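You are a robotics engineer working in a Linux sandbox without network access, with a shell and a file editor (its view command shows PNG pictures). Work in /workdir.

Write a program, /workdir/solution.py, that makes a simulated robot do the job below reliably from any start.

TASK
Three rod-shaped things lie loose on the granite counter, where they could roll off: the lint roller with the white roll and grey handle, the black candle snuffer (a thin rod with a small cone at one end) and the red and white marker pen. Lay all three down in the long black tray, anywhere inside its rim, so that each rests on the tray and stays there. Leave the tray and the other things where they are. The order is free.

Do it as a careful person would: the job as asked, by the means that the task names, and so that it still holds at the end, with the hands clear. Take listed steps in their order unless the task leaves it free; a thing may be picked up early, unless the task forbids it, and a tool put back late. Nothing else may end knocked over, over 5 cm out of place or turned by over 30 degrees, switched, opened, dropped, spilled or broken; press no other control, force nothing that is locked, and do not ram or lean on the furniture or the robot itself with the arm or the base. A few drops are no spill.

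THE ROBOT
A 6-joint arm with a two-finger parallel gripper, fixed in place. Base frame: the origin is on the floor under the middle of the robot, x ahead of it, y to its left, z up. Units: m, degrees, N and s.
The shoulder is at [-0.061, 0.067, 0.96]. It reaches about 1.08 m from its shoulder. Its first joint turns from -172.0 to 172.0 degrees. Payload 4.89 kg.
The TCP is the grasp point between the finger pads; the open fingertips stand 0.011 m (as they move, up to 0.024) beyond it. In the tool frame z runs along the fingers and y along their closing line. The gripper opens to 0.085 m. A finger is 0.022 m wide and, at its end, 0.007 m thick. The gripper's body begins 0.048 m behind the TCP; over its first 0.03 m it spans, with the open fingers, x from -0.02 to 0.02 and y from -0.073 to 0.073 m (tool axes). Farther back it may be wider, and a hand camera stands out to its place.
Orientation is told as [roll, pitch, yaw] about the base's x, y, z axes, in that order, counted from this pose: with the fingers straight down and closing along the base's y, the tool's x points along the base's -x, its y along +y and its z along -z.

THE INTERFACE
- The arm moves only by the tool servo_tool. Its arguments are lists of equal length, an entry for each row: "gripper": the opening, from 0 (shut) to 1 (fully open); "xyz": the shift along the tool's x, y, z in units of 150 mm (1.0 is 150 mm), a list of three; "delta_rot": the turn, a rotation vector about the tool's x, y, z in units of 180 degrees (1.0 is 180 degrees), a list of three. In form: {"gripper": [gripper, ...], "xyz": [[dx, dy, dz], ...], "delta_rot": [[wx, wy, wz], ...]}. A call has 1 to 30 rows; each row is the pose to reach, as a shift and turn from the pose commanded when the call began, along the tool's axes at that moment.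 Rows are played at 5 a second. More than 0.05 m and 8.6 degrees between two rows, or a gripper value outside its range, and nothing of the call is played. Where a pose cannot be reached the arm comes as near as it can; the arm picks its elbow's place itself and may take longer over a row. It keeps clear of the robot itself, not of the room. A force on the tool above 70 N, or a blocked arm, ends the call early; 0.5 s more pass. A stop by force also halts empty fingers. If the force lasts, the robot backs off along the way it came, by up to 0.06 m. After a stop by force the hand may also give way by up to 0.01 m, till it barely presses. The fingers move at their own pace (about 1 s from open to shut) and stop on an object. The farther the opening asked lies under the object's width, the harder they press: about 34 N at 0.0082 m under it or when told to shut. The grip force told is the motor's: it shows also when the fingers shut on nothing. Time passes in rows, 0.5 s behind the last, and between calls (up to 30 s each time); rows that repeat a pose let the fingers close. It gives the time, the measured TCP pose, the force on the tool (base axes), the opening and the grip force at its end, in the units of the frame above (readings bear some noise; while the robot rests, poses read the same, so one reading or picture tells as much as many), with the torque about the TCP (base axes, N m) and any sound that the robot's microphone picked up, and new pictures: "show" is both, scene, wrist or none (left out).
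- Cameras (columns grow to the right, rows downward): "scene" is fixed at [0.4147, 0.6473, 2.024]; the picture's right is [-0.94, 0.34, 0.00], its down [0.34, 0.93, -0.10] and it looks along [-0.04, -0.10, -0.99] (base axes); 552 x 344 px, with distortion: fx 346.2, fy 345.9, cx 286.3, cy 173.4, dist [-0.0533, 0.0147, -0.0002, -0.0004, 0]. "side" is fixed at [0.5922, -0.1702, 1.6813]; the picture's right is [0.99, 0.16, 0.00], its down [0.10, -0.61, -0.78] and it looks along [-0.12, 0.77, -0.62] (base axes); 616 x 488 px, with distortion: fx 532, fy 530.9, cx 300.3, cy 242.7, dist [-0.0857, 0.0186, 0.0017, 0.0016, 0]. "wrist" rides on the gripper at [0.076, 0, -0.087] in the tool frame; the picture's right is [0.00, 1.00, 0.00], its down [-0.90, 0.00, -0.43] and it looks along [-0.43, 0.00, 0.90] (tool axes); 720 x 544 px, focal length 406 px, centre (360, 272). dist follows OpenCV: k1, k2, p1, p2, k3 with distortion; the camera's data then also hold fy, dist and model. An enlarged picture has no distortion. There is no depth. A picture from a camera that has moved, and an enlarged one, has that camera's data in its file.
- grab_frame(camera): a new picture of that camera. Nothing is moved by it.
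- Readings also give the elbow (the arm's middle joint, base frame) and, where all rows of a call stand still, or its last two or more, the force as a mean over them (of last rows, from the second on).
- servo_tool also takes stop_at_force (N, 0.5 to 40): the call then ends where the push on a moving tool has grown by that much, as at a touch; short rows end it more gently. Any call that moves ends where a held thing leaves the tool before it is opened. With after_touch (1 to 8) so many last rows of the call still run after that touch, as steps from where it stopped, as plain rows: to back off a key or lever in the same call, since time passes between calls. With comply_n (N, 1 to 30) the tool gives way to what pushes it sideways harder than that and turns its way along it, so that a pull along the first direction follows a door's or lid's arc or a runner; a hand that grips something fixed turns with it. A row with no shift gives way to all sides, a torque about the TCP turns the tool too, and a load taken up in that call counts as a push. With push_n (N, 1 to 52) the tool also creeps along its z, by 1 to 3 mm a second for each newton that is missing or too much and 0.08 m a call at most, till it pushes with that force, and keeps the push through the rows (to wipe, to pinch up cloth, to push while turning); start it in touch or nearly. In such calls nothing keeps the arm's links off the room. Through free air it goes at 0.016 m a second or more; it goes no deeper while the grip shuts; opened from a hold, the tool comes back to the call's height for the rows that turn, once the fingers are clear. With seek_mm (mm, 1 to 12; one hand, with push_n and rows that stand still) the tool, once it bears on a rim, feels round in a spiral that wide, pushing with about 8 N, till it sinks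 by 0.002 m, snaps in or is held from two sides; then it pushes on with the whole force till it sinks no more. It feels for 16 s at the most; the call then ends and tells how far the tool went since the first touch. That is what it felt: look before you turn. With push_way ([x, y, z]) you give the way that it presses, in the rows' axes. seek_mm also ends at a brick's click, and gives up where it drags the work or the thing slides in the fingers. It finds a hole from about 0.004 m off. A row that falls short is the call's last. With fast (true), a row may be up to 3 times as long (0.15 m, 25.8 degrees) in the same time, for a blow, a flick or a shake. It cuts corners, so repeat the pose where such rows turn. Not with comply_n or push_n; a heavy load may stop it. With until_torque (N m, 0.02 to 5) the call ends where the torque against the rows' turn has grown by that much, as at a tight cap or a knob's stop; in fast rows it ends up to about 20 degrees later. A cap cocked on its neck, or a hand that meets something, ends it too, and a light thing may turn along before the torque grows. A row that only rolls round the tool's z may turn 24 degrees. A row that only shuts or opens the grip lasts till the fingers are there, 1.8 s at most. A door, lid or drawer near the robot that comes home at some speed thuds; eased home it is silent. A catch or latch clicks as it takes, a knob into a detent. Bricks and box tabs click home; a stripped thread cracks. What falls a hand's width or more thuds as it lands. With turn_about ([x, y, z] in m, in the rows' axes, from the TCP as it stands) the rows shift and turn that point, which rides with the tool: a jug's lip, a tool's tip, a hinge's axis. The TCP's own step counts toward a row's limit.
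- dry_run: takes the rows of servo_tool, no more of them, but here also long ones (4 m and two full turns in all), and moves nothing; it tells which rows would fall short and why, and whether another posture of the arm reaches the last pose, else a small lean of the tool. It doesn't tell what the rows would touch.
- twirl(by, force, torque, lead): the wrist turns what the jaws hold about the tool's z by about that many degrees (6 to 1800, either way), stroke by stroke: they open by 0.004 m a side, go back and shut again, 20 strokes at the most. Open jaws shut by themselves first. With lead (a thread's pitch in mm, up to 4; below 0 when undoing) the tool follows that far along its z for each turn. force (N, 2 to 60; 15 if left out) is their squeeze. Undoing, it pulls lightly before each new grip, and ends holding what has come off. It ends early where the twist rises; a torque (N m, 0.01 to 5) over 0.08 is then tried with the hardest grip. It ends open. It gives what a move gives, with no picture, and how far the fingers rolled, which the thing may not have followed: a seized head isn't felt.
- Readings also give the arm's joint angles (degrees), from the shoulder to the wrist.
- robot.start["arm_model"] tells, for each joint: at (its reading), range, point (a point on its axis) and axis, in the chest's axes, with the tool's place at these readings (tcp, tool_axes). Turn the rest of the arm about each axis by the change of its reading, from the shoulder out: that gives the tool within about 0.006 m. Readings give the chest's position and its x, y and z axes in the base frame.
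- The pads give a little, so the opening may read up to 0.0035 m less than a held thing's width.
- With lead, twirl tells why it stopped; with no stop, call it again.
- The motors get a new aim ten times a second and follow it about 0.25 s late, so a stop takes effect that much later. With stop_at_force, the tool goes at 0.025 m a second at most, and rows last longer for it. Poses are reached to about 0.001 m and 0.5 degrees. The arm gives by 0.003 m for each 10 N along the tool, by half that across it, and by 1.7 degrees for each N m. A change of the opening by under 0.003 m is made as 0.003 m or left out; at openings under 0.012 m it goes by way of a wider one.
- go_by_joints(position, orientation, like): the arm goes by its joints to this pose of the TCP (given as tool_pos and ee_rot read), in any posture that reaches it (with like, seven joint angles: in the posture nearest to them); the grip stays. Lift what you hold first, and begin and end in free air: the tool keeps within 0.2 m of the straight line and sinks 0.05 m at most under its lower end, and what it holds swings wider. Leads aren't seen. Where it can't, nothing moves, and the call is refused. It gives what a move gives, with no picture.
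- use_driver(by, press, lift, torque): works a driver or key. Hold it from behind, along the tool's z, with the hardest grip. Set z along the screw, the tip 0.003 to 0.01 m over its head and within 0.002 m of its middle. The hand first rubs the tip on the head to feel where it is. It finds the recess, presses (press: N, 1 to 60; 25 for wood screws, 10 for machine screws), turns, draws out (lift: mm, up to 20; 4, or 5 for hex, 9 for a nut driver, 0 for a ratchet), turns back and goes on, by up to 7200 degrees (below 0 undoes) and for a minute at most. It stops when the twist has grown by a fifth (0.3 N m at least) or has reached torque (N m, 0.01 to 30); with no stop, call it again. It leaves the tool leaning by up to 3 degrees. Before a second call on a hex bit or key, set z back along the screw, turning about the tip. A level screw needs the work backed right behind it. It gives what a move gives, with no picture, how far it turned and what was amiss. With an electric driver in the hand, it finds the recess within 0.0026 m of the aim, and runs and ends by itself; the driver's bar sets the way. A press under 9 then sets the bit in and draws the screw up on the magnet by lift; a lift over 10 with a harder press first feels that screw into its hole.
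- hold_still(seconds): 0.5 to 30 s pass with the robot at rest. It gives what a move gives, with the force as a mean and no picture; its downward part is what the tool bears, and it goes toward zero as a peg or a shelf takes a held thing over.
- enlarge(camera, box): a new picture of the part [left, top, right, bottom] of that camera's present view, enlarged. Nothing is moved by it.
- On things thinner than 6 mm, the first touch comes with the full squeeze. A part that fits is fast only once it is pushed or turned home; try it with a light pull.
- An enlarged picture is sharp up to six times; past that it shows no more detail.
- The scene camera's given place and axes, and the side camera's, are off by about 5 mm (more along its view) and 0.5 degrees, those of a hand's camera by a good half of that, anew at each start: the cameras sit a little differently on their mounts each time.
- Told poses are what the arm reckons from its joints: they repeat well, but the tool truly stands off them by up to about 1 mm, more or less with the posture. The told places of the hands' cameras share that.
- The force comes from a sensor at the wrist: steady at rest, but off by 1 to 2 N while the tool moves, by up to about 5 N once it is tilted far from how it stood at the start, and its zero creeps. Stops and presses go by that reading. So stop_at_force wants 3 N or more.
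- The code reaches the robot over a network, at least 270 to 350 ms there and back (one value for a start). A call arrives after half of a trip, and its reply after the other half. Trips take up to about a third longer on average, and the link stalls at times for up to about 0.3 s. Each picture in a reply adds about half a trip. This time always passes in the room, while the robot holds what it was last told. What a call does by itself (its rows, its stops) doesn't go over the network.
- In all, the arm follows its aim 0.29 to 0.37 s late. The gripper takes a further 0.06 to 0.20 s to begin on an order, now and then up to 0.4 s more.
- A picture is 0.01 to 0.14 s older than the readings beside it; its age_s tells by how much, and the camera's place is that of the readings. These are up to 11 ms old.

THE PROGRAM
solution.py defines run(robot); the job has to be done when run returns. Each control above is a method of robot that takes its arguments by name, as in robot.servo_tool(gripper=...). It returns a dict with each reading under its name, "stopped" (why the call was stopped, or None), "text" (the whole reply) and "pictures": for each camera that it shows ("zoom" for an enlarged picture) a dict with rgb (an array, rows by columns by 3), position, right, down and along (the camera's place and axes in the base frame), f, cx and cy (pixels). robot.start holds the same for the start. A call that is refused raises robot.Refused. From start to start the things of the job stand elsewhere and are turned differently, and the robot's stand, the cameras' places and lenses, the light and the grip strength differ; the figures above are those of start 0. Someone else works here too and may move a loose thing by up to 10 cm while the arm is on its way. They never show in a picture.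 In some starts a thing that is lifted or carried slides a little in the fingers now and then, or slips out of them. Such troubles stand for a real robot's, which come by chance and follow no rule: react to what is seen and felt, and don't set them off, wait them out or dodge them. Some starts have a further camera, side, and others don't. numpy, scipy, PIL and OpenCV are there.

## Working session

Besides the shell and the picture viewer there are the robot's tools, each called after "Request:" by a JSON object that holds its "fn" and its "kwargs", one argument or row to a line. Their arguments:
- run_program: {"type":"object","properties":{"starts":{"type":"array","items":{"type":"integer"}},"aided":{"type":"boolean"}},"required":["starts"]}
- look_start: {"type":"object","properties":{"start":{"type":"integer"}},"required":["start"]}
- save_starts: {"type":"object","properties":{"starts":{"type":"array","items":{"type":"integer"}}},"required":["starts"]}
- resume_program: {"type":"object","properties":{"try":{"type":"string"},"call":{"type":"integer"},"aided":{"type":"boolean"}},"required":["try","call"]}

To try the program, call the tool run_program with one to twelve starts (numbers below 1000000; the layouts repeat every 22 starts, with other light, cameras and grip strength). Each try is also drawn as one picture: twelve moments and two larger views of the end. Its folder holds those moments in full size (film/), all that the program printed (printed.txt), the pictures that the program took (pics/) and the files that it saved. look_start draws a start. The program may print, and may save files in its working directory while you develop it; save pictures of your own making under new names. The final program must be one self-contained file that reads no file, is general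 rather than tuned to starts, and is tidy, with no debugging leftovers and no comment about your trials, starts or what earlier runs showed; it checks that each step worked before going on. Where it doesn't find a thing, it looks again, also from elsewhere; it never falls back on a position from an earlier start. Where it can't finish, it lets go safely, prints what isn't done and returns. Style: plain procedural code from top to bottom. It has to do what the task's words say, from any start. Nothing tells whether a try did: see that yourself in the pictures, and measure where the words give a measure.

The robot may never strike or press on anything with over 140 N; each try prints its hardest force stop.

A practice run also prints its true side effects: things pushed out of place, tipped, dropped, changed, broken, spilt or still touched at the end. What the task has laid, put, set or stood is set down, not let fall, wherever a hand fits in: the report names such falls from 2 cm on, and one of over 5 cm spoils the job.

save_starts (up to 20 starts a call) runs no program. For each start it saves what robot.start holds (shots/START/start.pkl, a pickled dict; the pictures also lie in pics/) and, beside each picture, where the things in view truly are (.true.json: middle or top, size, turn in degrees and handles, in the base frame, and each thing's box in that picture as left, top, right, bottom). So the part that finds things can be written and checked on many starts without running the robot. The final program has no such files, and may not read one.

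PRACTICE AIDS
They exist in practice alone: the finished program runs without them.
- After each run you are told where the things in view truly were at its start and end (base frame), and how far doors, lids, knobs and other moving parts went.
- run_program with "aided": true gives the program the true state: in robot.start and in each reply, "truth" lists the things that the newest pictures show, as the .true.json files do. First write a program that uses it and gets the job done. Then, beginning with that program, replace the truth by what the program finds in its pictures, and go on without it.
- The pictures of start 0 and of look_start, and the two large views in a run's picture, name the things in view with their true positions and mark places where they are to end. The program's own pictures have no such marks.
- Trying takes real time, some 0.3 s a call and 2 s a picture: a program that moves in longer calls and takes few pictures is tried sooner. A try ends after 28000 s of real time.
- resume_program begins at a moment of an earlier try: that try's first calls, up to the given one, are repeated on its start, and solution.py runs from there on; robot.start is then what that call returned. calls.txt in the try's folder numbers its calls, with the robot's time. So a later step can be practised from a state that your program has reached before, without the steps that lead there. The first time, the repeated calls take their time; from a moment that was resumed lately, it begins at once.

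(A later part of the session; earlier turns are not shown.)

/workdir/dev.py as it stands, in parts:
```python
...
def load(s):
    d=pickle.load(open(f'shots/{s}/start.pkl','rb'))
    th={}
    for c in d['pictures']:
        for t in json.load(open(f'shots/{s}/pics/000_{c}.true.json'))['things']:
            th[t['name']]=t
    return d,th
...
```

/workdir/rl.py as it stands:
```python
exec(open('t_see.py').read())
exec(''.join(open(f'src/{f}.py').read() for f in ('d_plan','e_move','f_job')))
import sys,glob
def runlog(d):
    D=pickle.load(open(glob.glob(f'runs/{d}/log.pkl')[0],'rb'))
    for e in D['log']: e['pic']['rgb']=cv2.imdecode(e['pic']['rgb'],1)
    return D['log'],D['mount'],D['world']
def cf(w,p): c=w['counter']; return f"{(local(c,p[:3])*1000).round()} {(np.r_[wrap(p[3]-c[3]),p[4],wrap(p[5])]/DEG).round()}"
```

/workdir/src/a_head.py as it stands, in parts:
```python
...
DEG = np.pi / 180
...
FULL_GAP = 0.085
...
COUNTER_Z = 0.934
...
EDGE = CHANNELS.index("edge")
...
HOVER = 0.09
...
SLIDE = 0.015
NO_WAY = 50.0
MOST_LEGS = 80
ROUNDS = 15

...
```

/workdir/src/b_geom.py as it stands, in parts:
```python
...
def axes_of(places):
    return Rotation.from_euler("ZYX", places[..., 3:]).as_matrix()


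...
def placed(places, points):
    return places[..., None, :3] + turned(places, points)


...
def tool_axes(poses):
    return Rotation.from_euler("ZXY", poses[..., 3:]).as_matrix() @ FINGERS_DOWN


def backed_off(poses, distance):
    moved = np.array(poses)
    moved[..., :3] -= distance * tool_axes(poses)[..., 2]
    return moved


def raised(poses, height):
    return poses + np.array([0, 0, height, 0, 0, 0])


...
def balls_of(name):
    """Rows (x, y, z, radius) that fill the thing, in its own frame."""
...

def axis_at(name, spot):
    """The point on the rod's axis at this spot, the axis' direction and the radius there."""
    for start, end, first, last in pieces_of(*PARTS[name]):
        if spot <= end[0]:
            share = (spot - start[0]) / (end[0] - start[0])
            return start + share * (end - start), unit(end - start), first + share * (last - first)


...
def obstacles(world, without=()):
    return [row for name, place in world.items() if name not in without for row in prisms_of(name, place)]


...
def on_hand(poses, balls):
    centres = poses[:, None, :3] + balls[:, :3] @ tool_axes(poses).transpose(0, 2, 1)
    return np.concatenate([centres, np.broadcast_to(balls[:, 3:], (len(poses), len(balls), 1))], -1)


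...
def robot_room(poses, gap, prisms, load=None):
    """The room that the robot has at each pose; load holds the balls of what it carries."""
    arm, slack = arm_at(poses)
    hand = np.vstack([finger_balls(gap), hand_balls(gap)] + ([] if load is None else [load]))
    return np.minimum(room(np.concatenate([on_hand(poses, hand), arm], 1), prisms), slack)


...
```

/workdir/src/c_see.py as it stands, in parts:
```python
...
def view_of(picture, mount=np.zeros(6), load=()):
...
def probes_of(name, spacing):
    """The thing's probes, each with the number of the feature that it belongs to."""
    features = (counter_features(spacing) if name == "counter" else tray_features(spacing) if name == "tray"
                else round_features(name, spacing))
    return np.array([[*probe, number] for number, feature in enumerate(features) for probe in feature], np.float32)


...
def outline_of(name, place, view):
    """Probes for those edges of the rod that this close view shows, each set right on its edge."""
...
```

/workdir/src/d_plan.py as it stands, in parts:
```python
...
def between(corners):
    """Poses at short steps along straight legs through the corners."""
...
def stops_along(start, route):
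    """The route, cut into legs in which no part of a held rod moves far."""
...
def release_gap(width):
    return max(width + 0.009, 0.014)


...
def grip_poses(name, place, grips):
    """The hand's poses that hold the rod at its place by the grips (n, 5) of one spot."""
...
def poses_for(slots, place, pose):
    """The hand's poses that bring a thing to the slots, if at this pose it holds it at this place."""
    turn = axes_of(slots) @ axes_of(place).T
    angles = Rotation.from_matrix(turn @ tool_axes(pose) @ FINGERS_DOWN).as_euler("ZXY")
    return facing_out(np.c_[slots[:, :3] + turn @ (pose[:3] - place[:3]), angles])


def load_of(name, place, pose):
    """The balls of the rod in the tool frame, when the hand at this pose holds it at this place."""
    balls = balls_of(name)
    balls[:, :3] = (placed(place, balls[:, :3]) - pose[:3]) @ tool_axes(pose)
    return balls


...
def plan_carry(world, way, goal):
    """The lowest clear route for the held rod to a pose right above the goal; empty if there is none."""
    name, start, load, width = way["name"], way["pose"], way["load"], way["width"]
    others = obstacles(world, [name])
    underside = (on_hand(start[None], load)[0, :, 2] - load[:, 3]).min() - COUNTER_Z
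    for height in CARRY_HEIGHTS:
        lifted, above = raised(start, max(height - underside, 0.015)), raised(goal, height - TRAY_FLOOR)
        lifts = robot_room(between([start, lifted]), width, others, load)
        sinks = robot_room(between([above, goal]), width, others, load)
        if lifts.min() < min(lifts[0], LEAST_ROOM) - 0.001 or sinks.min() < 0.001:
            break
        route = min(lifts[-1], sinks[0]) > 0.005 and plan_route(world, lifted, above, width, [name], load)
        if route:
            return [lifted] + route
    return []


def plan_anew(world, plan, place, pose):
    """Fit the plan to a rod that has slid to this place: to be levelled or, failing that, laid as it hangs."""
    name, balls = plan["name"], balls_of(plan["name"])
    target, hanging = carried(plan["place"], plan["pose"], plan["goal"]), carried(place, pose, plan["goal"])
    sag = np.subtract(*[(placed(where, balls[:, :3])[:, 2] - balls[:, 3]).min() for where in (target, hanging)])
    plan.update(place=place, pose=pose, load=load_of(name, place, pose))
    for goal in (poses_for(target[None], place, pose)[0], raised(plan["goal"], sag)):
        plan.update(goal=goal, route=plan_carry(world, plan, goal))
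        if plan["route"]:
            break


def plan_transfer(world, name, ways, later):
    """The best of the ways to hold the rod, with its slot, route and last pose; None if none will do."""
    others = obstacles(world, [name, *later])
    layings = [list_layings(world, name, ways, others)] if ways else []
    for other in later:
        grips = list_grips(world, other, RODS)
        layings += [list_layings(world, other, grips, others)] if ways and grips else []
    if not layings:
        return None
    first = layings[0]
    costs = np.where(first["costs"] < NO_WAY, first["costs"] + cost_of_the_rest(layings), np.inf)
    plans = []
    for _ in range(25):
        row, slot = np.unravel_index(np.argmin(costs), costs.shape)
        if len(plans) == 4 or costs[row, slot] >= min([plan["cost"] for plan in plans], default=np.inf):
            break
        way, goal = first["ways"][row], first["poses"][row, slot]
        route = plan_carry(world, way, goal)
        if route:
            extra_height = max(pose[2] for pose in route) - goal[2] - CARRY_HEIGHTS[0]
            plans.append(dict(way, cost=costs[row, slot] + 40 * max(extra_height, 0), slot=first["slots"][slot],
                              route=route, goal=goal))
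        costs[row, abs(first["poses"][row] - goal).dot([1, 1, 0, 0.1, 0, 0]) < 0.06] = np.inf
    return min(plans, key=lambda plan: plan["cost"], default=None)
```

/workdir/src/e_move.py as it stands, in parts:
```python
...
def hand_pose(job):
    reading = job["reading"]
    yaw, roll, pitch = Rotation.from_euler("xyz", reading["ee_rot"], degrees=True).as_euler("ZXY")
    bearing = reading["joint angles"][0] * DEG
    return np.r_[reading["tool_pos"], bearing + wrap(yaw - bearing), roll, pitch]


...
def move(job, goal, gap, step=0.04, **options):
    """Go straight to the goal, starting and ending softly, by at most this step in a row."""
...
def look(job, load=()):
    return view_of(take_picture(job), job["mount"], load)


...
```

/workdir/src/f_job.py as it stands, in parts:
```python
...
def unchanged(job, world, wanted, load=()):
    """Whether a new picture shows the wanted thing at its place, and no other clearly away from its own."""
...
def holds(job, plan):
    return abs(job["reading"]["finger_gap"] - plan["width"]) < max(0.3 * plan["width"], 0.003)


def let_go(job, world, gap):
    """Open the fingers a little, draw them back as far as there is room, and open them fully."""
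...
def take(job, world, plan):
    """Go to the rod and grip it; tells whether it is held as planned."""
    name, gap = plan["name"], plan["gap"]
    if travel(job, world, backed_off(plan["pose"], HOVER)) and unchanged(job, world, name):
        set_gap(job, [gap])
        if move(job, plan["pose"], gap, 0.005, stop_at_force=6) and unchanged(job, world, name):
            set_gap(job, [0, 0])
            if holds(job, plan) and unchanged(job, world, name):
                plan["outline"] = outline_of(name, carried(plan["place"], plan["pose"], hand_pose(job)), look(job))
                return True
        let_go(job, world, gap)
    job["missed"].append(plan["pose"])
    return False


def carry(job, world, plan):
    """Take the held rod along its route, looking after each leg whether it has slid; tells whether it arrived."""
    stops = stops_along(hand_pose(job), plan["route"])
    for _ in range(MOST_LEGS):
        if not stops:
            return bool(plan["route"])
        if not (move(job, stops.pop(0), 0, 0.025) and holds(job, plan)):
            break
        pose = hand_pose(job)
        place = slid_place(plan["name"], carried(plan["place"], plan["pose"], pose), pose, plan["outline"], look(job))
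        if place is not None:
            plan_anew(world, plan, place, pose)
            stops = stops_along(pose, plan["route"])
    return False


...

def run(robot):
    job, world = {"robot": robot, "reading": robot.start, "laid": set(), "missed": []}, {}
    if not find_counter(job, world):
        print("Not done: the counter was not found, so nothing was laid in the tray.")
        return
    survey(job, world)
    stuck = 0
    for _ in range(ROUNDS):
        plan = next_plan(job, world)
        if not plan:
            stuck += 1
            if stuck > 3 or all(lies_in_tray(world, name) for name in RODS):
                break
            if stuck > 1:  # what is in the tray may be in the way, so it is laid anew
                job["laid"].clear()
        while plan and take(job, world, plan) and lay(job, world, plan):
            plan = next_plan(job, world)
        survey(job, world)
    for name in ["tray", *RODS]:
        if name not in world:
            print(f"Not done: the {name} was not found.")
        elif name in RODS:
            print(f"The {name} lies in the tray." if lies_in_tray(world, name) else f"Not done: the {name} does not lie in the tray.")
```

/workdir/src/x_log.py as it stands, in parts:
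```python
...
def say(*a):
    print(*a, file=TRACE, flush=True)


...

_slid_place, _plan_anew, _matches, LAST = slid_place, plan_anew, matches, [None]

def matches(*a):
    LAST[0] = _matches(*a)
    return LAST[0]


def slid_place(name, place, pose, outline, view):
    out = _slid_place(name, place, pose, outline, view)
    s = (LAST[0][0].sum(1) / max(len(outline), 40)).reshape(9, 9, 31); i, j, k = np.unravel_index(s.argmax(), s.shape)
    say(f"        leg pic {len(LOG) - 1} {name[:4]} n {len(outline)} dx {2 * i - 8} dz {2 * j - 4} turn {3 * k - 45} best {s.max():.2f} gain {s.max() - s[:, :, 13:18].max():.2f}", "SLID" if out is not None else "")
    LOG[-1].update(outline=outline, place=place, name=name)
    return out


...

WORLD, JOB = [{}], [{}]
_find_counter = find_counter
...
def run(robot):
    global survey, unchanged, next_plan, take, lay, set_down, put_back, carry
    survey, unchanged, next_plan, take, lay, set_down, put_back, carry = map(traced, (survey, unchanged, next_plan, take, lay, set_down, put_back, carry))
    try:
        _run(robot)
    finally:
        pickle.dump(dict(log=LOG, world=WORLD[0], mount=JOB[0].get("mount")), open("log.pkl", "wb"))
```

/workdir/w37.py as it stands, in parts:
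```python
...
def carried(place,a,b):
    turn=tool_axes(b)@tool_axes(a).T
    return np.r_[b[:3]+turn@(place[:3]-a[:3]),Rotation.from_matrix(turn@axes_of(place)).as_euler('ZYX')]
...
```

```bash
cd /workdir && for s in 19 4 12 25 21; do echo == $s; grep -v "unchanged.*True\|survey\|take  -> True\|lay  -> True\|carry  -> True" runs/012_start$s/trace.txt | sed 's/| gap.*//; s/leg pic//; s/stopped: stopped//; s/the force on the tool changed by as much/force/' | cut -c1-130 | awk '/ n [0-9]+ dx/ && !/SLID/ {printf "(%s,%s,%s %s/%s) ", $6,$8,$10,$12,$14; p=1; next} {if(p) print ""; p=0; print}'; done
```

```text
== 19
 [19.6] next_plan  -> marker pen c=9.3 grip [-0.036   0.     -0.1222  0.      0.0182] gap 0.036 pose [ 0.5993  0.648   0.9611  1.0
(0,0,0 0.69/0.00) (0,0,0 0.67/0.00) (0,0,0 0.75/0.00) (2,-4,0 0.54/0.00) (0,0,0 0.55/0.00) (0,0,0 0.57/0.00) (-4,4,-3 0.53/0.00) (0,0,0 0.59/0.00) (0,0,0 0.60/0.00) (0,0,0 0.56/0.00) (0,0,0 0.55/0.00) (0,0,0 0.57/0.00) (-4,4,-3 0.52/0.00) (0,0,0 0.57/0.00) (0,0,0 0.53/0.00) 
       in row 12: force  [0.4, 0.3, 0.4] short by [-0.0001  0.0003 -0.0121]
  [88.4] set_down  -> True 
 [94.6] next_plan  -> candle snuffer c=5.6 grip [-0.02    3.1416  0.     -0.3491  0.0059] gap 0.022 pose [ 0.3857  0.8007  0.9632 
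  [100.6] unchanged candle snuffer -> False pic 26 cook 0.37/0.36 peng 0.20/0.20 tray 0.20/0.20 mark 0.20/0.20 cand 0.14/0.55 
 [100.6] take  -> False 
 [120.9] next_plan  -> candle snuffer c=8.6 grip [-0.02    3.1416 -0.4887  0.3491  0.0111] gap 0.022 pose [ 0.3298  0.8293  0.9669
(-2,12,3 0.44/0.00) (0,0,0 0.48/0.00) (0,0,0 0.73/0.00) (0,2,0 0.53/0.00) (0,2,0 0.54/0.00) (0,-4,-3 0.42/0.00) (0,0,-3 0.58/0.00) (0,-4,-3 0.44/0.00) (0,-4,-3 0.38/0.00) (-2,-4,0 0.35/0.00) (0,-4,-3 0.34/0.00) (0,-2,-3 0.49/0.00) (0,-4,-3 0.38/0.00) (-2,-4,0 0.35/0.00) (-2,-4,3 0.33/0.00) 
       in row 11: force  [-1.6, -0.8, -1.2] short by [ 0.     -0.0003 -0.014 ]
  [191.3] set_down  -> True 
 [197.9] next_plan  -> lint roller c=4.4 grip [0.07   0.     0.3665 0.     0.0068] gap 0.071 pose [ 0.5889  0.7502  0.9658 -0.7787
(0,0,0 0.67/0.00) (0,0,-3 0.28/0.00) (0,0,-3 0.36/0.00) (-4,4,-9 0.26/0.01) (2,0,-3 0.28/0.00) (0,0,-3 0.34/0.00) (0,0,-3 0.32/0.00) (0,4,0 0.26/0.00) (0,-2,-3 0.27/0.00) (0,4,0 0.26/0.00) (0,4,0 0.25/0.00) (0,2,0 0.19/0.00) (-2,0,-3 0.23/0.00) (0,2,0 0.26/0.00) (0,2,0 0.24/0.00) 
       in row 10: force  [-0.1, -0.1, 0.2] short by [ 0.0001 -0.0007 -0.0142]
  [269.7] set_down  -> True 
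 [275.3] next_plan  -> None 
 [296.1] next_plan  -> None 
== 4
 [21.1] next_plan  -> marker pen c=8.0 grip [-0.036   0.      0.      0.      0.0163] gap 0.036 pose [0.5359 0.5949 0.9593 2.1857 
(0,0,0 0.68/0.00) (0,0,0 0.64/0.00) (0,0,0 0.63/0.00) (0,0,0 0.69/0.00) (0,0,0 0.68/0.00) (0,0,0 0.63/0.00) (0,0,0 0.66/0.00) (0,0,0 0.69/0.00) (0,0,0 0.68/0.00) (0,0,0 0.59/0.00) (0,0,0 0.53/0.00) 
       in row 14: force  [1.2, 0.7, 1.1] short by [-0.     -0.0003 -0.0121]
  [83.5] set_down  -> True 
 [89.4] next_plan  -> candle snuffer c=5.6 grip [-0.02    0.      0.1222  0.1745  0.0059] gap 0.022 pose [ 0.3641  0.7782  0.9634 
(0,0,0 0.60/0.00) (0,0,0 0.63/0.00) (-2,10,6 0.52/0.00) (-2,10,6 0.50/0.00) (-2,8,6 0.55/0.00) (-2,10,6 0.61/0.00) (-2,10,6 0.61/0.00) (-2,10,6 0.59/0.00) (-2,8,6 0.59/0.00) (-2,10,6 0.58/0.00) (-2,8,6 0.55/0.00) (-2,10,6 0.48/0.00) (-2,8,6 0.60/0.00) (0,0,3 0.57/0.00) (0,2,6 0.52/0.00) (0,8,12 0.42/0.05) (-2,10,9 0.40/0.04) 
       in row 6: force a [1.3, -0.8, 0.2] short by [ 0.0005 -0.0003 -0.0183]
  [158.9] set_down  -> True 
 [165.4] next_plan  -> lint roller c=4.4 grip [ 0.07    3.1416 -0.3665  0.      0.0068] gap 0.071 pose [ 0.5936  0.7465  0.9658  2
       in row 5: the held thing left the tool; the commande [1.7, -0.2, -0.8] short by [ 0.0007 -0.0002  0.0002]
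  [194.6] carry  -> False 
 [201.7] lay  -> False 
 [222.4] next_plan  -> lint roller c=5.6 grip [ 0.07    3.1416 -0.4887 -0.1745  0.0126] gap 0.071 pose [ 0.6524  0.7803  0.9705  2
       in row 5: the held thing left the tool; the commande [2.8, -0.4, -1.4] short by [-0.0001  0.0003  0.001 ]
  [249.4] carry  -> False 
 [256.1] lay  -> False 
 [276.9] next_plan  -> lint roller c=6.6 grip [ 0.07    3.1416 -0.6109  0.      0.0158] gap 0.071 pose [ 0.665   0.7937  0.9724  2
(0,0,0 0.59/0.00) (0,0,3 0.40/0.00) (4,-2,6 0.37/0.00) (0,0,3 0.42/0.00) (0,0,3 0.38/0.00) (0,2,3 0.32/0.00) (-2,2,3 0.31/0.00) (-2,2,3 0.35/0.00) (-2,2,3 0.37/0.00) (-2,4,3 0.29/0.00) (-6,6,0 0.39/0.00) (-2,2,3 0.34/0.00) (-2,2,3 0.31/0.00) (-2,2,3 0.36/0.00) (-2,2,3 0.40/0.00) (4,12,-12 0.35/0.01) (-6,6,0 0.39/0.00) 
       in row 9: force a [0.7, -1.4, 0.8] short by [-0.0001 -0.0001 -0.0152]
  [357.3] set_down  -> True 
 [363.6] next_plan  -> None 
 [384.9] next_plan  -> None 
== 12
 [20.1] next_plan  -> marker pen c=8.0 grip [-0.036   0.      0.      0.      0.0163] gap 0.036 pose [0.4398 0.5989 0.9593 0.7886 
(-4,6,-3 0.63/0.00) (0,0,0 0.77/0.00) (-2,2,3 0.53/0.00) (-6,8,0 0.66/0.00) (-2,0,6 0.48/0.00) (-6,8,0 0.60/0.00) (0,0,3 0.62/0.00) (0,0,3 0.53/0.00) (-2,4,3 0.49/0.00) (0,0,3 0.44/0.00) (-2,4,3 0.46/0.00) (-2,4,3 0.51/0.00) (-2,4,3 0.51/0.00) (-2,4,3 0.51/0.00) (-6,10,0 0.55/0.00) 
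       in row 8: force a [0.4, 0.4, -0.8] short by [ 0.0005 -0.0006 -0.0048]
       in row 6: force a [0.1, 0.3, 0.9] short by [-0.0001 -0.0002 -0.0238]
  [89.2] set_down  -> True 
 [95.9] next_plan  -> candle snuffer c=5.0 grip [-0.02    3.1416  0.      0.      0.0059] gap 0.022 pose [0.2831 0.7293 0.9636 2.4
(2,2,0 0.57/0.00) (0,4,3 0.63/0.00) (-6,2,0 0.56/0.00) (0,2,-3 0.68/0.00) (6,-4,-6 0.68/0.00) (2,-2,-3 0.68/0.00) (0,8,-18 0.49/0.04) (-2,10,6 0.64/0.00) 
         38 cand n 60 dx 2 dz 8 turn -18 best 0.51 gain 0.08 SLID
      plan_anew goal change [-0.006   0.0054  0.0064  0.     -0.      0.3142] route 2
(2,-2,-3 0.52/0.00) 
         40 cand n 60 dx -2 dz -4 turn 27 best 0.64 gain 0.21 SLID
      plan_anew goal change [ 0.0051 -0.0046 -0.0038  0.      0.     -0.4712] route 2
(-2,2,-3 0.62/0.00) (-2,10,6 0.60/0.00) (2,2,0 0.65/0.00) 
         44 cand n 60 dx 0 dz 0 turn -30 best 0.62 gain 0.09 SLID
      plan_anew goal change [-0.0046  0.0041 -0.0006  0.      0.      0.5236] route 2
(0,0,0 0.63/0.00) (0,4,-3 0.57/0.00) (-4,2,18 0.54/0.03) 
         48 cand n 60 dx -4 dz -2 turn 15 best 0.60 gain 0.10 SLID
      plan_anew goal change [ 0.0054 -0.0048 -0.0008  0.      0.     -0.2618] route 2
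(4,0,12 0.65/0.00) (4,2,15 0.58/0.01) 
         51 cand n 60 dx 2 dz 6 turn -21 best 0.60 gain 0.07 SLID
      plan_anew goal change [-0.0065  0.0058  0.0032  0.     -0.      0.3665] route 2
         52 cand n 60 dx -6 dz -2 turn 21 best 0.60 gain 0.11 SLID
      plan_anew goal change [ 0.0077 -0.007  -0.0001  0.      0.     -0.3665] route 2
(0,-4,0 0.64/0.00) (-4,-2,6 0.55/0.00) 
       in row 18: force  [0.3, 1.2, 0.2] short by [ 0.0001 -0.0005 -0.0065]
  [187.0] set_down  -> True 
 [193.9] next_plan  -> lint roller c=4.0 grip [0.07   0.     0.1222 0.     0.0017] gap 0.071 pose [ 0.4747  0.729   0.9612 -0.7791
(0,-4,0 0.36/0.00) (0,-2,0 0.43/0.00) (0,0,0 0.38/0.00) (0,2,0 0.37/0.00) (0,2,0 0.44/0.00) (0,0,0 0.33/0.00) (0,0,0 0.32/0.00) (-2,2,-3 0.24/0.00) (0,0,0 0.26/0.00) (0,4,0 0.26/0.00) (-2,-2,-6 0.23/0.00) (0,6,0 0.24/0.00) (-2,0,-6 0.22/0.00) (0,4,0 0.29/0.00) 
       in row 9: force a [-0.5, 0.4, -0.4] short by [-0.0004 -0.0001 -0.0146]
  [259.7] set_down  -> True 
 [265.7] next_plan  -> None 
 [287.4] next_plan  -> None 
== 25
 [20.9] next_plan  -> marker pen c=10.7 grip [-0.036   3.1416  0.     -0.5236  0.0215] gap 0.036 pose [ 0.5634  0.7062  0.9616  1.
  [44.2] unchanged marker pen -> False pic 6 cook 0.20/0.24 peng 0.20/0.20 tray 0.33/0.33 mark 0.03/0.32 
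 [51.0] take  -> False 
 [69.9] next_plan  -> marker pen c=14.3 grip [ 0.036   3.1416  0.     -0.3491  0.0198] gap 0.037 pose [ 0.514   0.6954  0.9616  1.
(0,0,0 0.68/0.00) (0,0,0 0.71/0.00) (0,0,0 0.70/0.00) (0,0,0 0.70/0.00) (0,0,0 0.71/0.00) (0,0,0 0.71/0.00) 
       in row 12: force  [0.2, 0.2, 0.2] short by [-0.0002  0.0001 -0.0121]
  [125.0] set_down  -> True 
 [131.6] next_plan  -> candle snuffer c=7.9 grip [-0.02    0.     -0.2443 -0.1745  0.0069] gap 0.022 pose [ 0.393   0.6788  0.9643
(-2,8,3 0.57/0.00) (0,0,0 0.45/0.00) (0,0,3 0.53/0.00) (0,-2,0 0.59/0.00) (0,-2,0 0.53/0.00) (0,-2,0 0.55/0.00) (0,4,6 0.52/0.00) (-8,12,-6 0.51/0.00) (0,2,3 0.49/0.00) (0,4,6 0.49/0.00) (0,2,3 0.55/0.00) (0,2,3 0.40/0.00) (-4,12,3 0.37/0.00) 
       in row 12: force  [-1.3, 0.3, 0.2] short by [-0.0004 -0.0001 -0.0114]
  [190.5] set_down  -> True 
 [196.9] next_plan  -> lint roller c=3.3 grip [ 0.07    3.1416  0.1222 -0.1745  0.0017] gap 0.071 pose [ 0.4899  0.7867  0.9611  0
(0,0,0 0.34/0.00) (0,0,0 0.37/0.00) (0,0,0 0.52/0.00) (0,0,0 0.41/0.00) (0,0,0 0.35/0.00) (-2,2,0 0.32/0.00) (0,0,0 0.49/0.00) (0,0,0 0.40/0.00) 
       in row 13: force  [1.0, -0.1, 0.9] short by [ 0.      0.0004 -0.0121]
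  [241.9] set_down  -> True 
 [248.3] next_plan  -> None 
 [267.8] next_plan  -> None 
== 21
 [20.2] next_plan  -> marker pen c=8.5 grip [-0.036   0.      0.      0.      0.0163] gap 0.036 pose [0.4802 0.5975 0.9593 0.4469 
(0,0,0 0.79/0.00) (0,0,0 0.77/0.00) (0,0,0 0.68/0.00) (0,0,0 0.63/0.00) (0,0,0 0.72/0.00) (0,0,0 0.61/0.00) (0,0,0 0.55/0.00) (0,0,0 0.68/0.00) (0,0,0 0.63/0.00) (0,0,0 0.54/0.00) (-2,4,-3 0.44/0.00) (0,0,0 0.58/0.00) (-2,4,-3 0.54/0.00) (0,2,0 0.50/0.00) (-2,4,3 0.60/0.00) (0,0,3 0.62/0.00) 
       in row 7: force a [0.5, 0.2, 1.2] short by [ 0.0004  0.0001 -0.0179]
  [94.2] set_down  -> True 
 [100.9] next_plan  -> candle snuffer c=5.4 grip [-0.02    3.1416 -0.1222 -0.3491  0.0062] gap 0.022 pose [ 0.344   0.7727  0.9635
(-4,4,0 0.61/0.00) (2,-2,0 0.64/0.00) (-4,2,-3 0.67/0.00) (0,-2,-3 0.57/0.00) (-2,0,-3 0.67/0.00) (-2,0,-3 0.65/0.00) (-4,2,-3 0.64/0.00) (-4,4,-3 0.62/0.00) (8,12,9 0.46/0.01) (-6,4,-3 0.54/0.00) (-2,2,0 0.56/0.00) (-4,2,-3 0.58/0.00) (-2,0,-3 0.51/0.00) (-4,2,-3 0.61/0.00) 
       in row 6: force a [1.1, -0.7, -1.2] short by [-0.0003  0.0009 -0.0185]
  [161.6] set_down  -> True 
 [168.1] next_plan  -> lint roller c=4.1 grip [ 0.07    3.1416 -0.1222 -0.1745  0.0017] gap 0.071 pose [ 0.5493  0.7234  0.9611  2
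       in row 14: force  [0.5, 0.2, -0.1] short by [-0.0019  0.0089 -0.0426]
 [184.8] take  -> False 
 [205.3] next_plan  -> lint roller c=3.8 grip [0.07   0.     0.     0.     0.0017] gap 0.071 pose [ 0.544   0.6525  0.9612 -0.7697
       in row 5: the held thing left the tool; the commande [0.1, -0.1, 8.7] short by [-0.0002  0.0003 -0.0071]
  [233.6] carry  -> False 
 [240.5] lay  -> False 
 [261.0] next_plan  -> lint roller c=4.2 grip [0.07   3.1416 0.     0.     0.0017] gap 0.071 pose [0.5482 0.6428 0.9612 2.3625 0. 
(0,0,0 0.55/0.00) (0,0,0 0.40/0.00) (-2,0,0 0.34/0.00) (-2,0,0 0.41/0.00) (-2,0,0 0.44/0.00) (-2,0,0 0.35/0.00) (-2,0,0 0.40/0.00) (-2,0,0 0.39/0.00) (-2,0,0 0.43/0.00) (-2,0,0 0.40/0.00) (-8,-4,-39 0.30/0.00) (-2,0,0 0.43/0.00) (4,8,-18 0.41/0.07) (0,-2,0 0.37/0.00) 
       in row 13: force  [-0.1, 0.5, 0.4] short by [ 0.0002 -0.0003 -0.0117]
  [334.3] set_down  -> True 
 [340.6] next_plan  -> None 
 [362.1] next_plan  -> None 
```

```bash
cd /workdir && export OMP_NUM_THREADS=1 OPENBLAS_NUM_THREADS=1 && cat > w43.py <<'E'
__name__='x'
exec(open('w37.py').read())
# carries: list of dict(name, mount, place, pose, first pic, later pics)
CAR=[]
for p in P: CAR.append(dict(tag=f"{p['run']}:{p['i']}",name=p['name'],mount=p['mount'],place=p['place'],first=p['a'],pics=[p['b']]))
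for d in sorted(glob.glob('runs/01[2-9]*')):
    if not os.path.exists(d+'/log.pkl'): continue
    L,m,w=runlog(d[5:])
    for i,e in enumerate(L):
        if e['tag'].startswith('take') and 'outline' in L[i+1]:
            j=i+1
            while 'outline' in L[j]: j+=1
            CAR.append(dict(tag=f"{d[5:]}:{i}",name=L[i+1]['name'],mount=m,place=carried(L[i+1]['place'],L[i+1]['pose'],e['pose']),first=e['pic'],pics=[q['pic'] for q in L[i+1:j]]))
pickle.dump(CAR,open('v/car.pkl','wb')); print(len(CAR),sum(len(c['pics']) for c in CAR))
c=[c for c in CAR if c['tag'].startswith('012_start12') and c['name'][0]=='c'][0]
ims=[]
for k in [None,0,6,8,10,14,18,21]:
    p=c['first'] if k is None else c['pics'][k]
    ims.append((255*(p['rgb']/255)**0.6).astype(np.uint8)[:400,270:450])
c=[c for c in CAR if c['tag'].startswith('012_start21') and c['name'][0]=='l'][0]
ims2=[cv2.resize((c['first'] if k is None else c['pics'][k])['rgb'][:,180:540],(360,400)) for k in (None,10,11,12)]
cv2.imwrite('v/w43.png',np.vstack([np.hstack(ims),np.hstack(ims2)])[...,::-1])
E
sed -i '/^def carried/,+2d' w37.py; python w43.py
```

```text
81 281
```

View /workdir/v/w43.png

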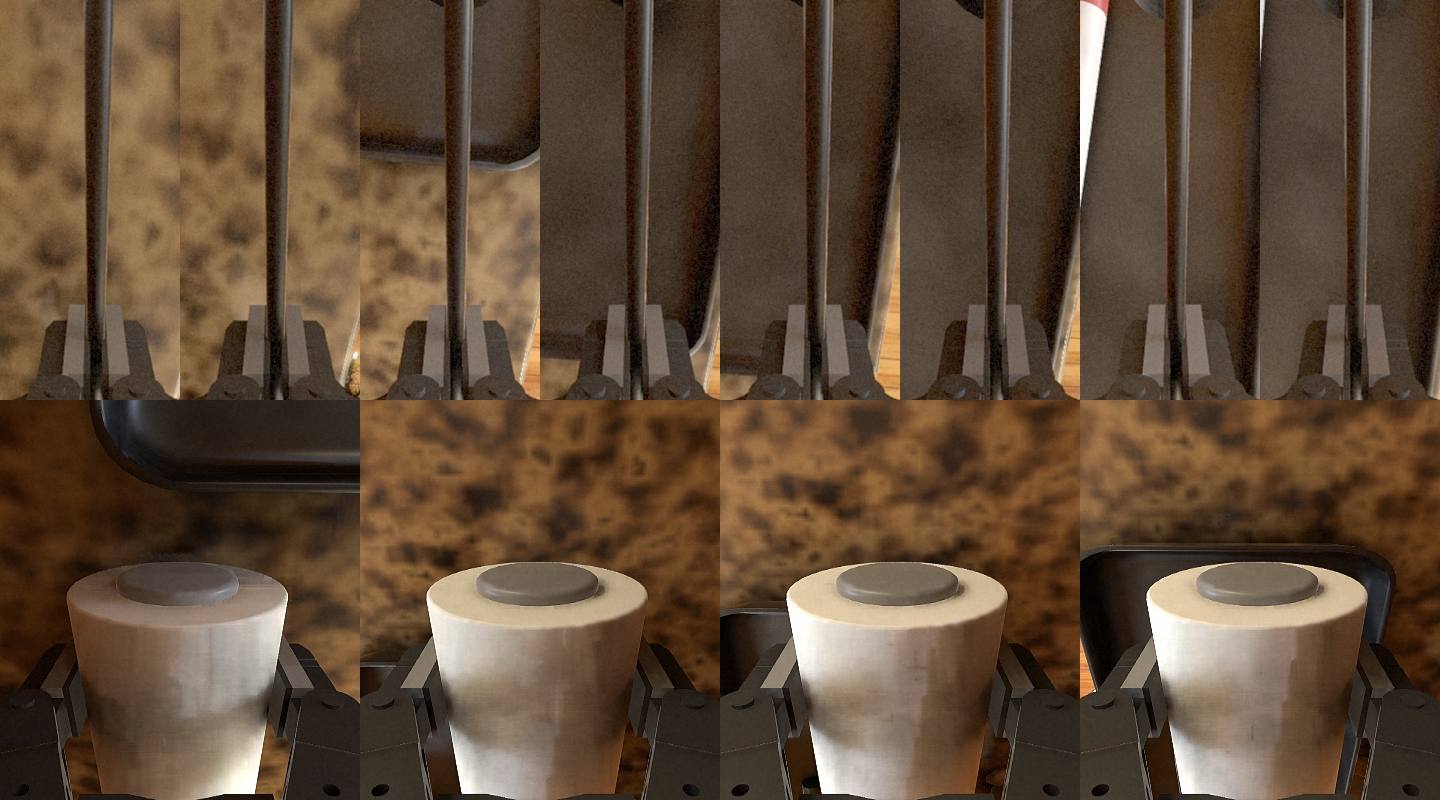

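```bash
cd /workdir && export OMP_NUM_THREADS=1 OPENBLAS_NUM_THREADS=1 && cat > w44.py <<'E'
exec(open('rl.py').read())
CAR=pickle.load(open('v/car.pkl','rb'))
def outline2(name,place,view,thin,full):
    probes=probes_of(name,0.003); probes=probes[(probes[:,9]==EDGE)&(probes[:,6]>thin)]
    if full:
        back=probes[probes[:,8]>0].copy(); back[:,7]+=np.pi; probes=np.vstack([probes,back])
    shifts=np.linspace(-0.003,0.003,41)
    tries=np.repeat(probes[:,None],len(shifts),1)
    tries[...,6]+=(1-tries[...,8])*shifts/2
    tries[...,:3]+=tries[...,8:9]*shifts[:,None]*tries[...,3:6]
    found,_=matches(np.vstack(tries),place[None],[view],0.0002)
    found=found.reshape(len(tries),-1)*np.exp(-(shifts/0.006)**2)
    return tries[np.arange(len(tries)),found.argmax(1)][found.max(1)>0.3]
slides=np.array(list(itertools.product(np.linspace(-0.008,0.008,9),[0],np.linspace(-0.004,0.012,9),np.linspace(-45,45,31)*DEG)))
R={}
for c in CAR:
    v0=view_of(c['first'],c['mount']); name=c['name']; balls=balls_of(name)[:,:3]
    O={k:outline2(name,c['place'],v0,*k) for k in ((0,0),(0.003,0),(0.003,1))}
    for p in c['pics']:
        v=view_of(p,c['mount']); pose=p['pose']; place=carried(c['place'],c['first']['pose'],pose)
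        axes=tool_axes(pose); pivot=pose[:3]+0.012*axes[:,2]; turns=Rotation.from_rotvec(slides[:,3:]*axes[:,1]).as_matrix()
        places=np.c_[pivot+turns@(place[:3]-pivot)+slides[:,:3]@axes.T,Rotation.from_matrix(turns@axes_of(place)).as_euler('ZYX')]
        Z=placed(places,balls)[...,2]
        for k,o in O.items():
            s=matches(o,places,[v],0.0002)[0].sum(1)/max(len(o),40) if len(o) else np.zeros(len(places))
            g=[]
            for t in (0,-21,21):
                j=np.argmin(abs(slides-[0,0,0,t*DEG]).sum(1)); near=abs(Z-Z[j]).max(1)<SLIDE
                g.append(s.max()-s[near].max())
            R.setdefault((name,k),[]).append((*g,c['tag'],len(o),slides[s.argmax(),3]/DEG))
for (name,k),r in sorted(R.items()):
    G=np.array([x[:3] for x in r])
    print(name[:4],k,len(G),'false',[(G[:,0]>t).sum() for t in (0.04,0.06,0.08,0.1)],'true',[round((G[:,1:]>t).mean(),2) for t in (0.04,0.06,0.08,0.1)],[(x[3][4:],round(float(x[0]),2),x[4],round(x[5])) for x in r if x[0]>0.04])
E
python w44.py | sed 's/np.int64//g; s/np.float64//g'
```

```text
cand (0, 0) 106 false [(12), (7), (3), (3)] true [(0.93), (0.9), (0.85), (0.78)] [('start6:13', 0.05, 98, -9), ('start33:28', 0.11, 95, 33), ('start12:29', 0.08, 60, -18), ('start12:29', 0.11, 60, -18), ('start12:29', 0.08, 60, -15), ('start12:29', 0.05, 60, -21), ('start12:29', 0.2, 60, -27), ('start12:29', 0.05, 60, -27), ('start25:27', 0.05, 92, -6), ('start4:25', 0.07, 87, 6), ('start4:25', 0.07, 87, 6), ('start4:25', 0.05, 87, 12)]
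cand (0.003, 0) 106 false [(5), (4), (2), (0)] true [(0.68), (0.59), (0.52), (0.5)] [('start11:13', 0.08, 36, 6), ('start16:13', 0.04, 22, 12), ('start25:27', 0.08, 42, -15), ('start4:25', 0.09, 50, 6), ('start4:25', 0.06, 50, 6)]
cand (0.003, 1) 106 false [(3), (0), (0), (0)] true [(0.69), (0.64), (0.58), (0.53)] [('start21:30', 0.04, 6, -18), ('start21:30', 0.06, 6, -21), ('start25:27', 0.06, 45, -15)]
lint (0, 0) 89 false [(1), (1), (0), (0)] true [(1.0), (0.98), (0.97), (0.94)] [('start21:65', 0.07, 78, -18)]
lint (0.003, 0) 89 false [(1), (1), (0), (0)] true [(1.0), (0.98), (0.97), (0.94)] [('start21:65', 0.07, 78, -18)]
lint (0.003, 1) 89 false [(1), (1), (1), (1)] true [(1.0), (0.99), (0.96), (0.93)] [('start21:65', 0.13, 122, -18)]
mark (0, 0) 86 false [(1), (1), (1), (1)] true [(0.99), (0.99), (0.98), (0.98)] [('start19:31', 0.24, 127, 21)]
mark (0.003, 0) 86 false [(1), (1), (1), (1)] true [(0.99), (0.99), (0.98), (0.98)] [('start19:31', 0.24, 127, 21)]
mark (0.003, 1) 86 false [(1), (1), (1), (1)] true [(0.99), (0.99), (0.98), (0.97)] [('start19:31', 0.19, 141, 21)]
```

```bash
cd /workdir && export OMP_NUM_THREADS=1 OPENBLAS_NUM_THREADS=1 && python - <<'E'
def sub(f,a,b):
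    s=open(f'src/{f}.py').read(); assert s.count(a)==1,(f,a,s.count(a)); open(f'src/{f}.py','w').write(s.replace(a,b))
s=open('src/d_plan.py').read()
a=s.index('def plan_anew('); b=s.index('def plan_transfer(')
open('src/d_plan.py','w').write(s[:a]+s[b:])
s=open('src/f_job.py').read()
a=s.index('def carry('); b=s.index('def run(')
s=s[:a]+'''def sags_further(job, plan):
    """Look whether the held rod has swung in the fingers and hangs lower than is allowed for; if so, allow for it."""
    name, pose = plan["name"], hand_pose(job)
    place = carried(plan["place"], plan["pose"], pose)
    slid = slid_place(name, place, pose, plan["outline"], look(job))
    if slid is None:
        return False
    plan["slid"] = (slid, pose)
    sag = underside(name, place) - underside(name, slid)
    if sag < plan["sag"] + 0.01:
        return False
    plan.update(sag=sag, load=np.vstack([plan["load"], load_of(name, slid, pose)]))
    return True


def carry(job, world, plan, route, goal):
    """Take the held rod along the route, leg by leg, and higher if it sags; tells whether it is above the goal."""
    stops = stops_along(hand_pose(job), route)
    while stops:
        if not (move(job, stops.pop(0), 0, 0.025) and holds(job, plan)):
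            return False
        if sags_further(job, plan):
            route = plan_carry(world, dict(plan, pose=hand_pose(job)), raised(goal, plan["sag"]))
            stops = stops_along(hand_pose(job), route)
    return bool(route)


def lower(job, plan, goal):
    """Lower the held rod until it bears; tells whether that was near the goal."""
    move(job, raised(goal, 0.008), 0, 0.005, stop_at_force=4)
    if holds(job, plan):
        move(job, raised(goal, -0.012), 0, 0.001, stop_at_force=3)
    return holds(job, plan) and hand_pose(job)[2] < goal[2] + SLIDE


def set_down(job, world, plan, goal):
    """Set the held rod down, levelling it first if it lands on a sagging end; tells whether it rests at the goal."""
    if lower(job, plan, goal):
        return True
    if not holds(job, plan) or "slid" not in plan:
        return False
    level = poses_for(carried(plan["place"], plan["pose"], goal)[None], *plan["slid"])[0]
    free = robot_room(between([hand_pose(job), level]), plan["width"], obstacles(world, [plan["name"]])).min()
    return free > 0 and move(job, raised(level, 0.02), 0, 0.005) and lower(job, plan, level)


def put_back(job, world, plan):
    """Set the held rod down where it was taken or, with no way back, right below the hand."""
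    route = plan_carry(world, dict(plan, pose=hand_pose(job)), raised(plan["pose"], plan["sag"]))
    carry(job, world, plan, route, plan["pose"])
    below = hand_pose(job)
    below[2] = plan["pose"][2]
    if holds(job, plan):
        set_down(job, world, plan, below)


def lay(job, world, plan):
    """Carry the held rod to its slot and set it down; tells whether all went as planned."""
    name = plan["name"]
    job["laid"].discard(name)
    arrived = carry(job, world, plan, plan["route"], plan["goal"]) and unchanged(job, world, "tray", plan["load"])
    if arrived and set_down(job, world, plan, plan["goal"]):
        world[name] = plan["slot"]
        job["laid"].add(name)
    elif holds(job, plan):
        put_back(job, world, plan)
    let_go(job, world, release_gap(plan["width"]))
    return name in job["laid"] and unchanged(job, world, name)


'''+s[b:]
open('src/f_job.py','w').write(s)
sub('f_job','''                plan["outline"] = outline_of(name, carried(plan["place"], plan["pose"], hand_pose(job)), look(job))
''','''                held = carried(plan["place"], plan["pose"], hand_pose(job))
                plan.update(outline=outline_of(name, held, look(job)), sag=0.0)
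''')
sub('a_head','MOST_LEGS = 80\n','')
sub('b_geom','''def axis_at(''','''def underside(name, place):
    """The height of the rod's lowest point."""
    balls = balls_of(name)
    return (placed(place, balls[:, :3])[:, 2] - balls[:, 3]).min()


def axis_at(''')
sub('d_plan','''    underside = (on_hand(start[None], load)[0, :, 2] - load[:, 3]).min() - COUNTER_Z
''','''    lowest = (on_hand(start[None], load)[0, :, 2] - load[:, 3]).min() - COUNTER_Z
''')
sub('d_plan','max(height - underside, 0.015)','max(height - lowest, 0.015)')
s=open('src/x_log.py').read()
a=s.index('def plan_anew('); b=s.index('WORLD, JOB = [{}], [{}]')
s=s[:a]+'''def sags_further(job, plan):
    out = _sags_further(job, plan)
    if out:
        say("      SAG", plan["sag"])
    return out


'''+s[b:]
s=s.replace('_slid_place, _plan_anew, _matches, LAST = slid_place, plan_anew,','_slid_place, _sags_further, _matches, LAST = slid_place, sags_further,')
s=s.replace('put_back, carry','put_back, carry, lower')
open('src/x_log.py','w').write(s)
open('src/z_swing.py','w').write('''

_take = take
SPOTS = {"marker pen": [-0.036, 0.036], "lint roller": [0.06, -0.02], "candle snuffer": [0.015, 0.035]}


def take(job, world, plan):
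    """Grip with the hand pitched against the plan, as if the rod had swung in the fingers right after the grip."""
    name = plan["name"]
    turn = -0.35 * np.sign(plan["grip"][0] - {"marker pen": 0, "lint roller": 0.03, "candle snuffer": 0.0}[name]) * np.cos(plan["grip"][1])
    grip = plan["grip"] + [0, 0, 0, turn, 0.003]
    pose = grip_poses(name, plan["place"], grip[None])[0]
    free = min(robot_room(backed_off(pose, b)[None], g, obstacles(world, [name]))[0] for b, g in ((0, plan["gap"]), (HOVER, FULL_GAP)))
    if free < 0.002 or name in SWUNG:
        return _take(job, world, plan)
    SWUNG.add(name)
    fake = dict(plan, pose=pose)
    if not _take(job, world, fake):
        return False
    plan.update(outline=fake["outline"], sag=0.0)
    plan["route"] = [raised(pose, 0.042)] + plan["route"]
    say("      SWUNG by", turn)
    move(job, plan["route"].pop(0), 0, 0.02)
    return True


SWUNG = set()
''')
E
cat > tr.sh <<'E'
for d in "$@"; do echo == $d; grep -v "unchanged.*True\|survey\|take  -> True\|lay  -> True\|carry  -> True\|lower  -> True" runs/$d/trace.txt | sed 's/| gap.*//; s/leg pic//; s/stopped: stopped//; s/the force on the tool changed by as much/force/' | cut -c1-130 | awk '/ n [0-9]+ dx/ && !/SLID/ {printf "%s ", $10; p=1; next} {if(p) print ""; p=0; print}'; done
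E
chmod +x tr.sh; ./build.sh x_log z_swing
```

```text
1247 solution.py
```

Request:
{"fn": "run_program", "kwargs": {
  "starts": [1,16,18]
}}

```text
start 1: the program ran to its end; ended at 267 s after 155 calls; force stops 0; side effects: none; picture: runs/013_start1/film.png
truly, at the start (base frame, m): candle snuffer middle [0.371, 0.675, 0.956], turned -45.0 degrees; black tray top [0.722, 0.339, 0.938], turned -45.0 degrees; lint roller middle [0.548, 0.726, 0.96], turned 153.0 degrees; marker pen middle [0.508, 0.553, 0.943], turned 3.0 degrees; long black tray middle [0.722, 0.339, 0.945], turned -45.0 degrees; pottery penguin middle [0.778, 0.421, 0.994], turned -75.0 degrees
truly, at the end (base frame, m): candle snuffer middle [0.747, 0.272, 0.96], turned -42.0 degrees; black tray top [0.722, 0.339, 0.938], turned -45.0 degrees; lint roller middle [0.683, 0.38, 0.964], turned 131.0 degrees; marker pen middle [0.816, 0.278, 0.947], turned 128.0 degrees; long black tray middle [0.722, 0.339, 0.945], turned -45.0 degrees; pottery penguin middle [0.778, 0.421, 0.994], turned -75.0 degrees
The marker pen lies in the tray.
The candle snuffer lies in the tray.
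The lint roller lies in the tray.

start 16: the program ran to its end; ended at 314 s after 169 calls; force stops 0; side effects: none; picture: runs/013_start16/film.png
truly, at the start (base frame, m): candle snuffer middle [0.476, 0.739, 0.956], turned -34.0 degrees; black tray top [0.751, 0.451, 0.938], turned -45.0 degrees; lint roller middle [0.543, 0.8, 0.96], turned -45.0 degrees; marker pen middle [0.585, 0.646, 0.943], turned 45.0 degrees
truly, at the end (base frame, m): candle snuffer middle [0.814, 0.424, 0.96], turned -48.0 degrees; black tray top [0.751, 0.451, 0.938], turned -45.0 degrees; lint roller middle [0.709, 0.496, 0.964], turned 136.0 degrees; marker pen middle [0.809, 0.362, 0.947], turned 141.0 degrees; long black tray middle [0.751, 0.451, 0.945], turned -45.0 degrees; pottery penguin middle [0.807, 0.533, 0.994], turned -75.0 degrees
The marker pen lies in the tray.
The candle snuffer lies in the tray.
The lint roller lies in the tray.

start 18: the program ran to its end; ended at 372 s after 195 calls; force stops 0; side effects: none; picture: runs/013_start18/film.png
truly, at the start (base frame, m): candle snuffer middle [0.311, 0.736, 0.956], turned -45.0 degrees; black tray top [0.662, 0.399, 0.938], turned -45.0 degrees; lint roller middle [0.453, 0.658, 0.96], turned 43.0 degrees; marker pen middle [0.496, 0.593, 0.943], turned 45.0 degrees; cookie tin lid middle [0.301, 0.83, 1.155], turned -45.0 degrees; tall cookie tin middle [0.301, 0.83, 1.048], turned -45.0 degrees
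truly, at the end (base frame, m): candle snuffer middle [0.683, 0.33, 0.96], turned -45.0 degrees; black tray top [0.662, 0.399, 0.938], turned -45.0 degrees; lint roller middle [0.619, 0.442, 0.964], turned 132.0 degrees; marker pen middle [0.75, 0.34, 0.947], turned 129.0 degrees; long black tray middle [0.662, 0.399, 0.945], turned -45.0 degrees; pottery penguin middle [0.717, 0.482, 0.994], turned -75.0 degrees
The marker pen lies in the tray.
The candle snuffer lies in the tray.
The lint roller lies in the tray.
```

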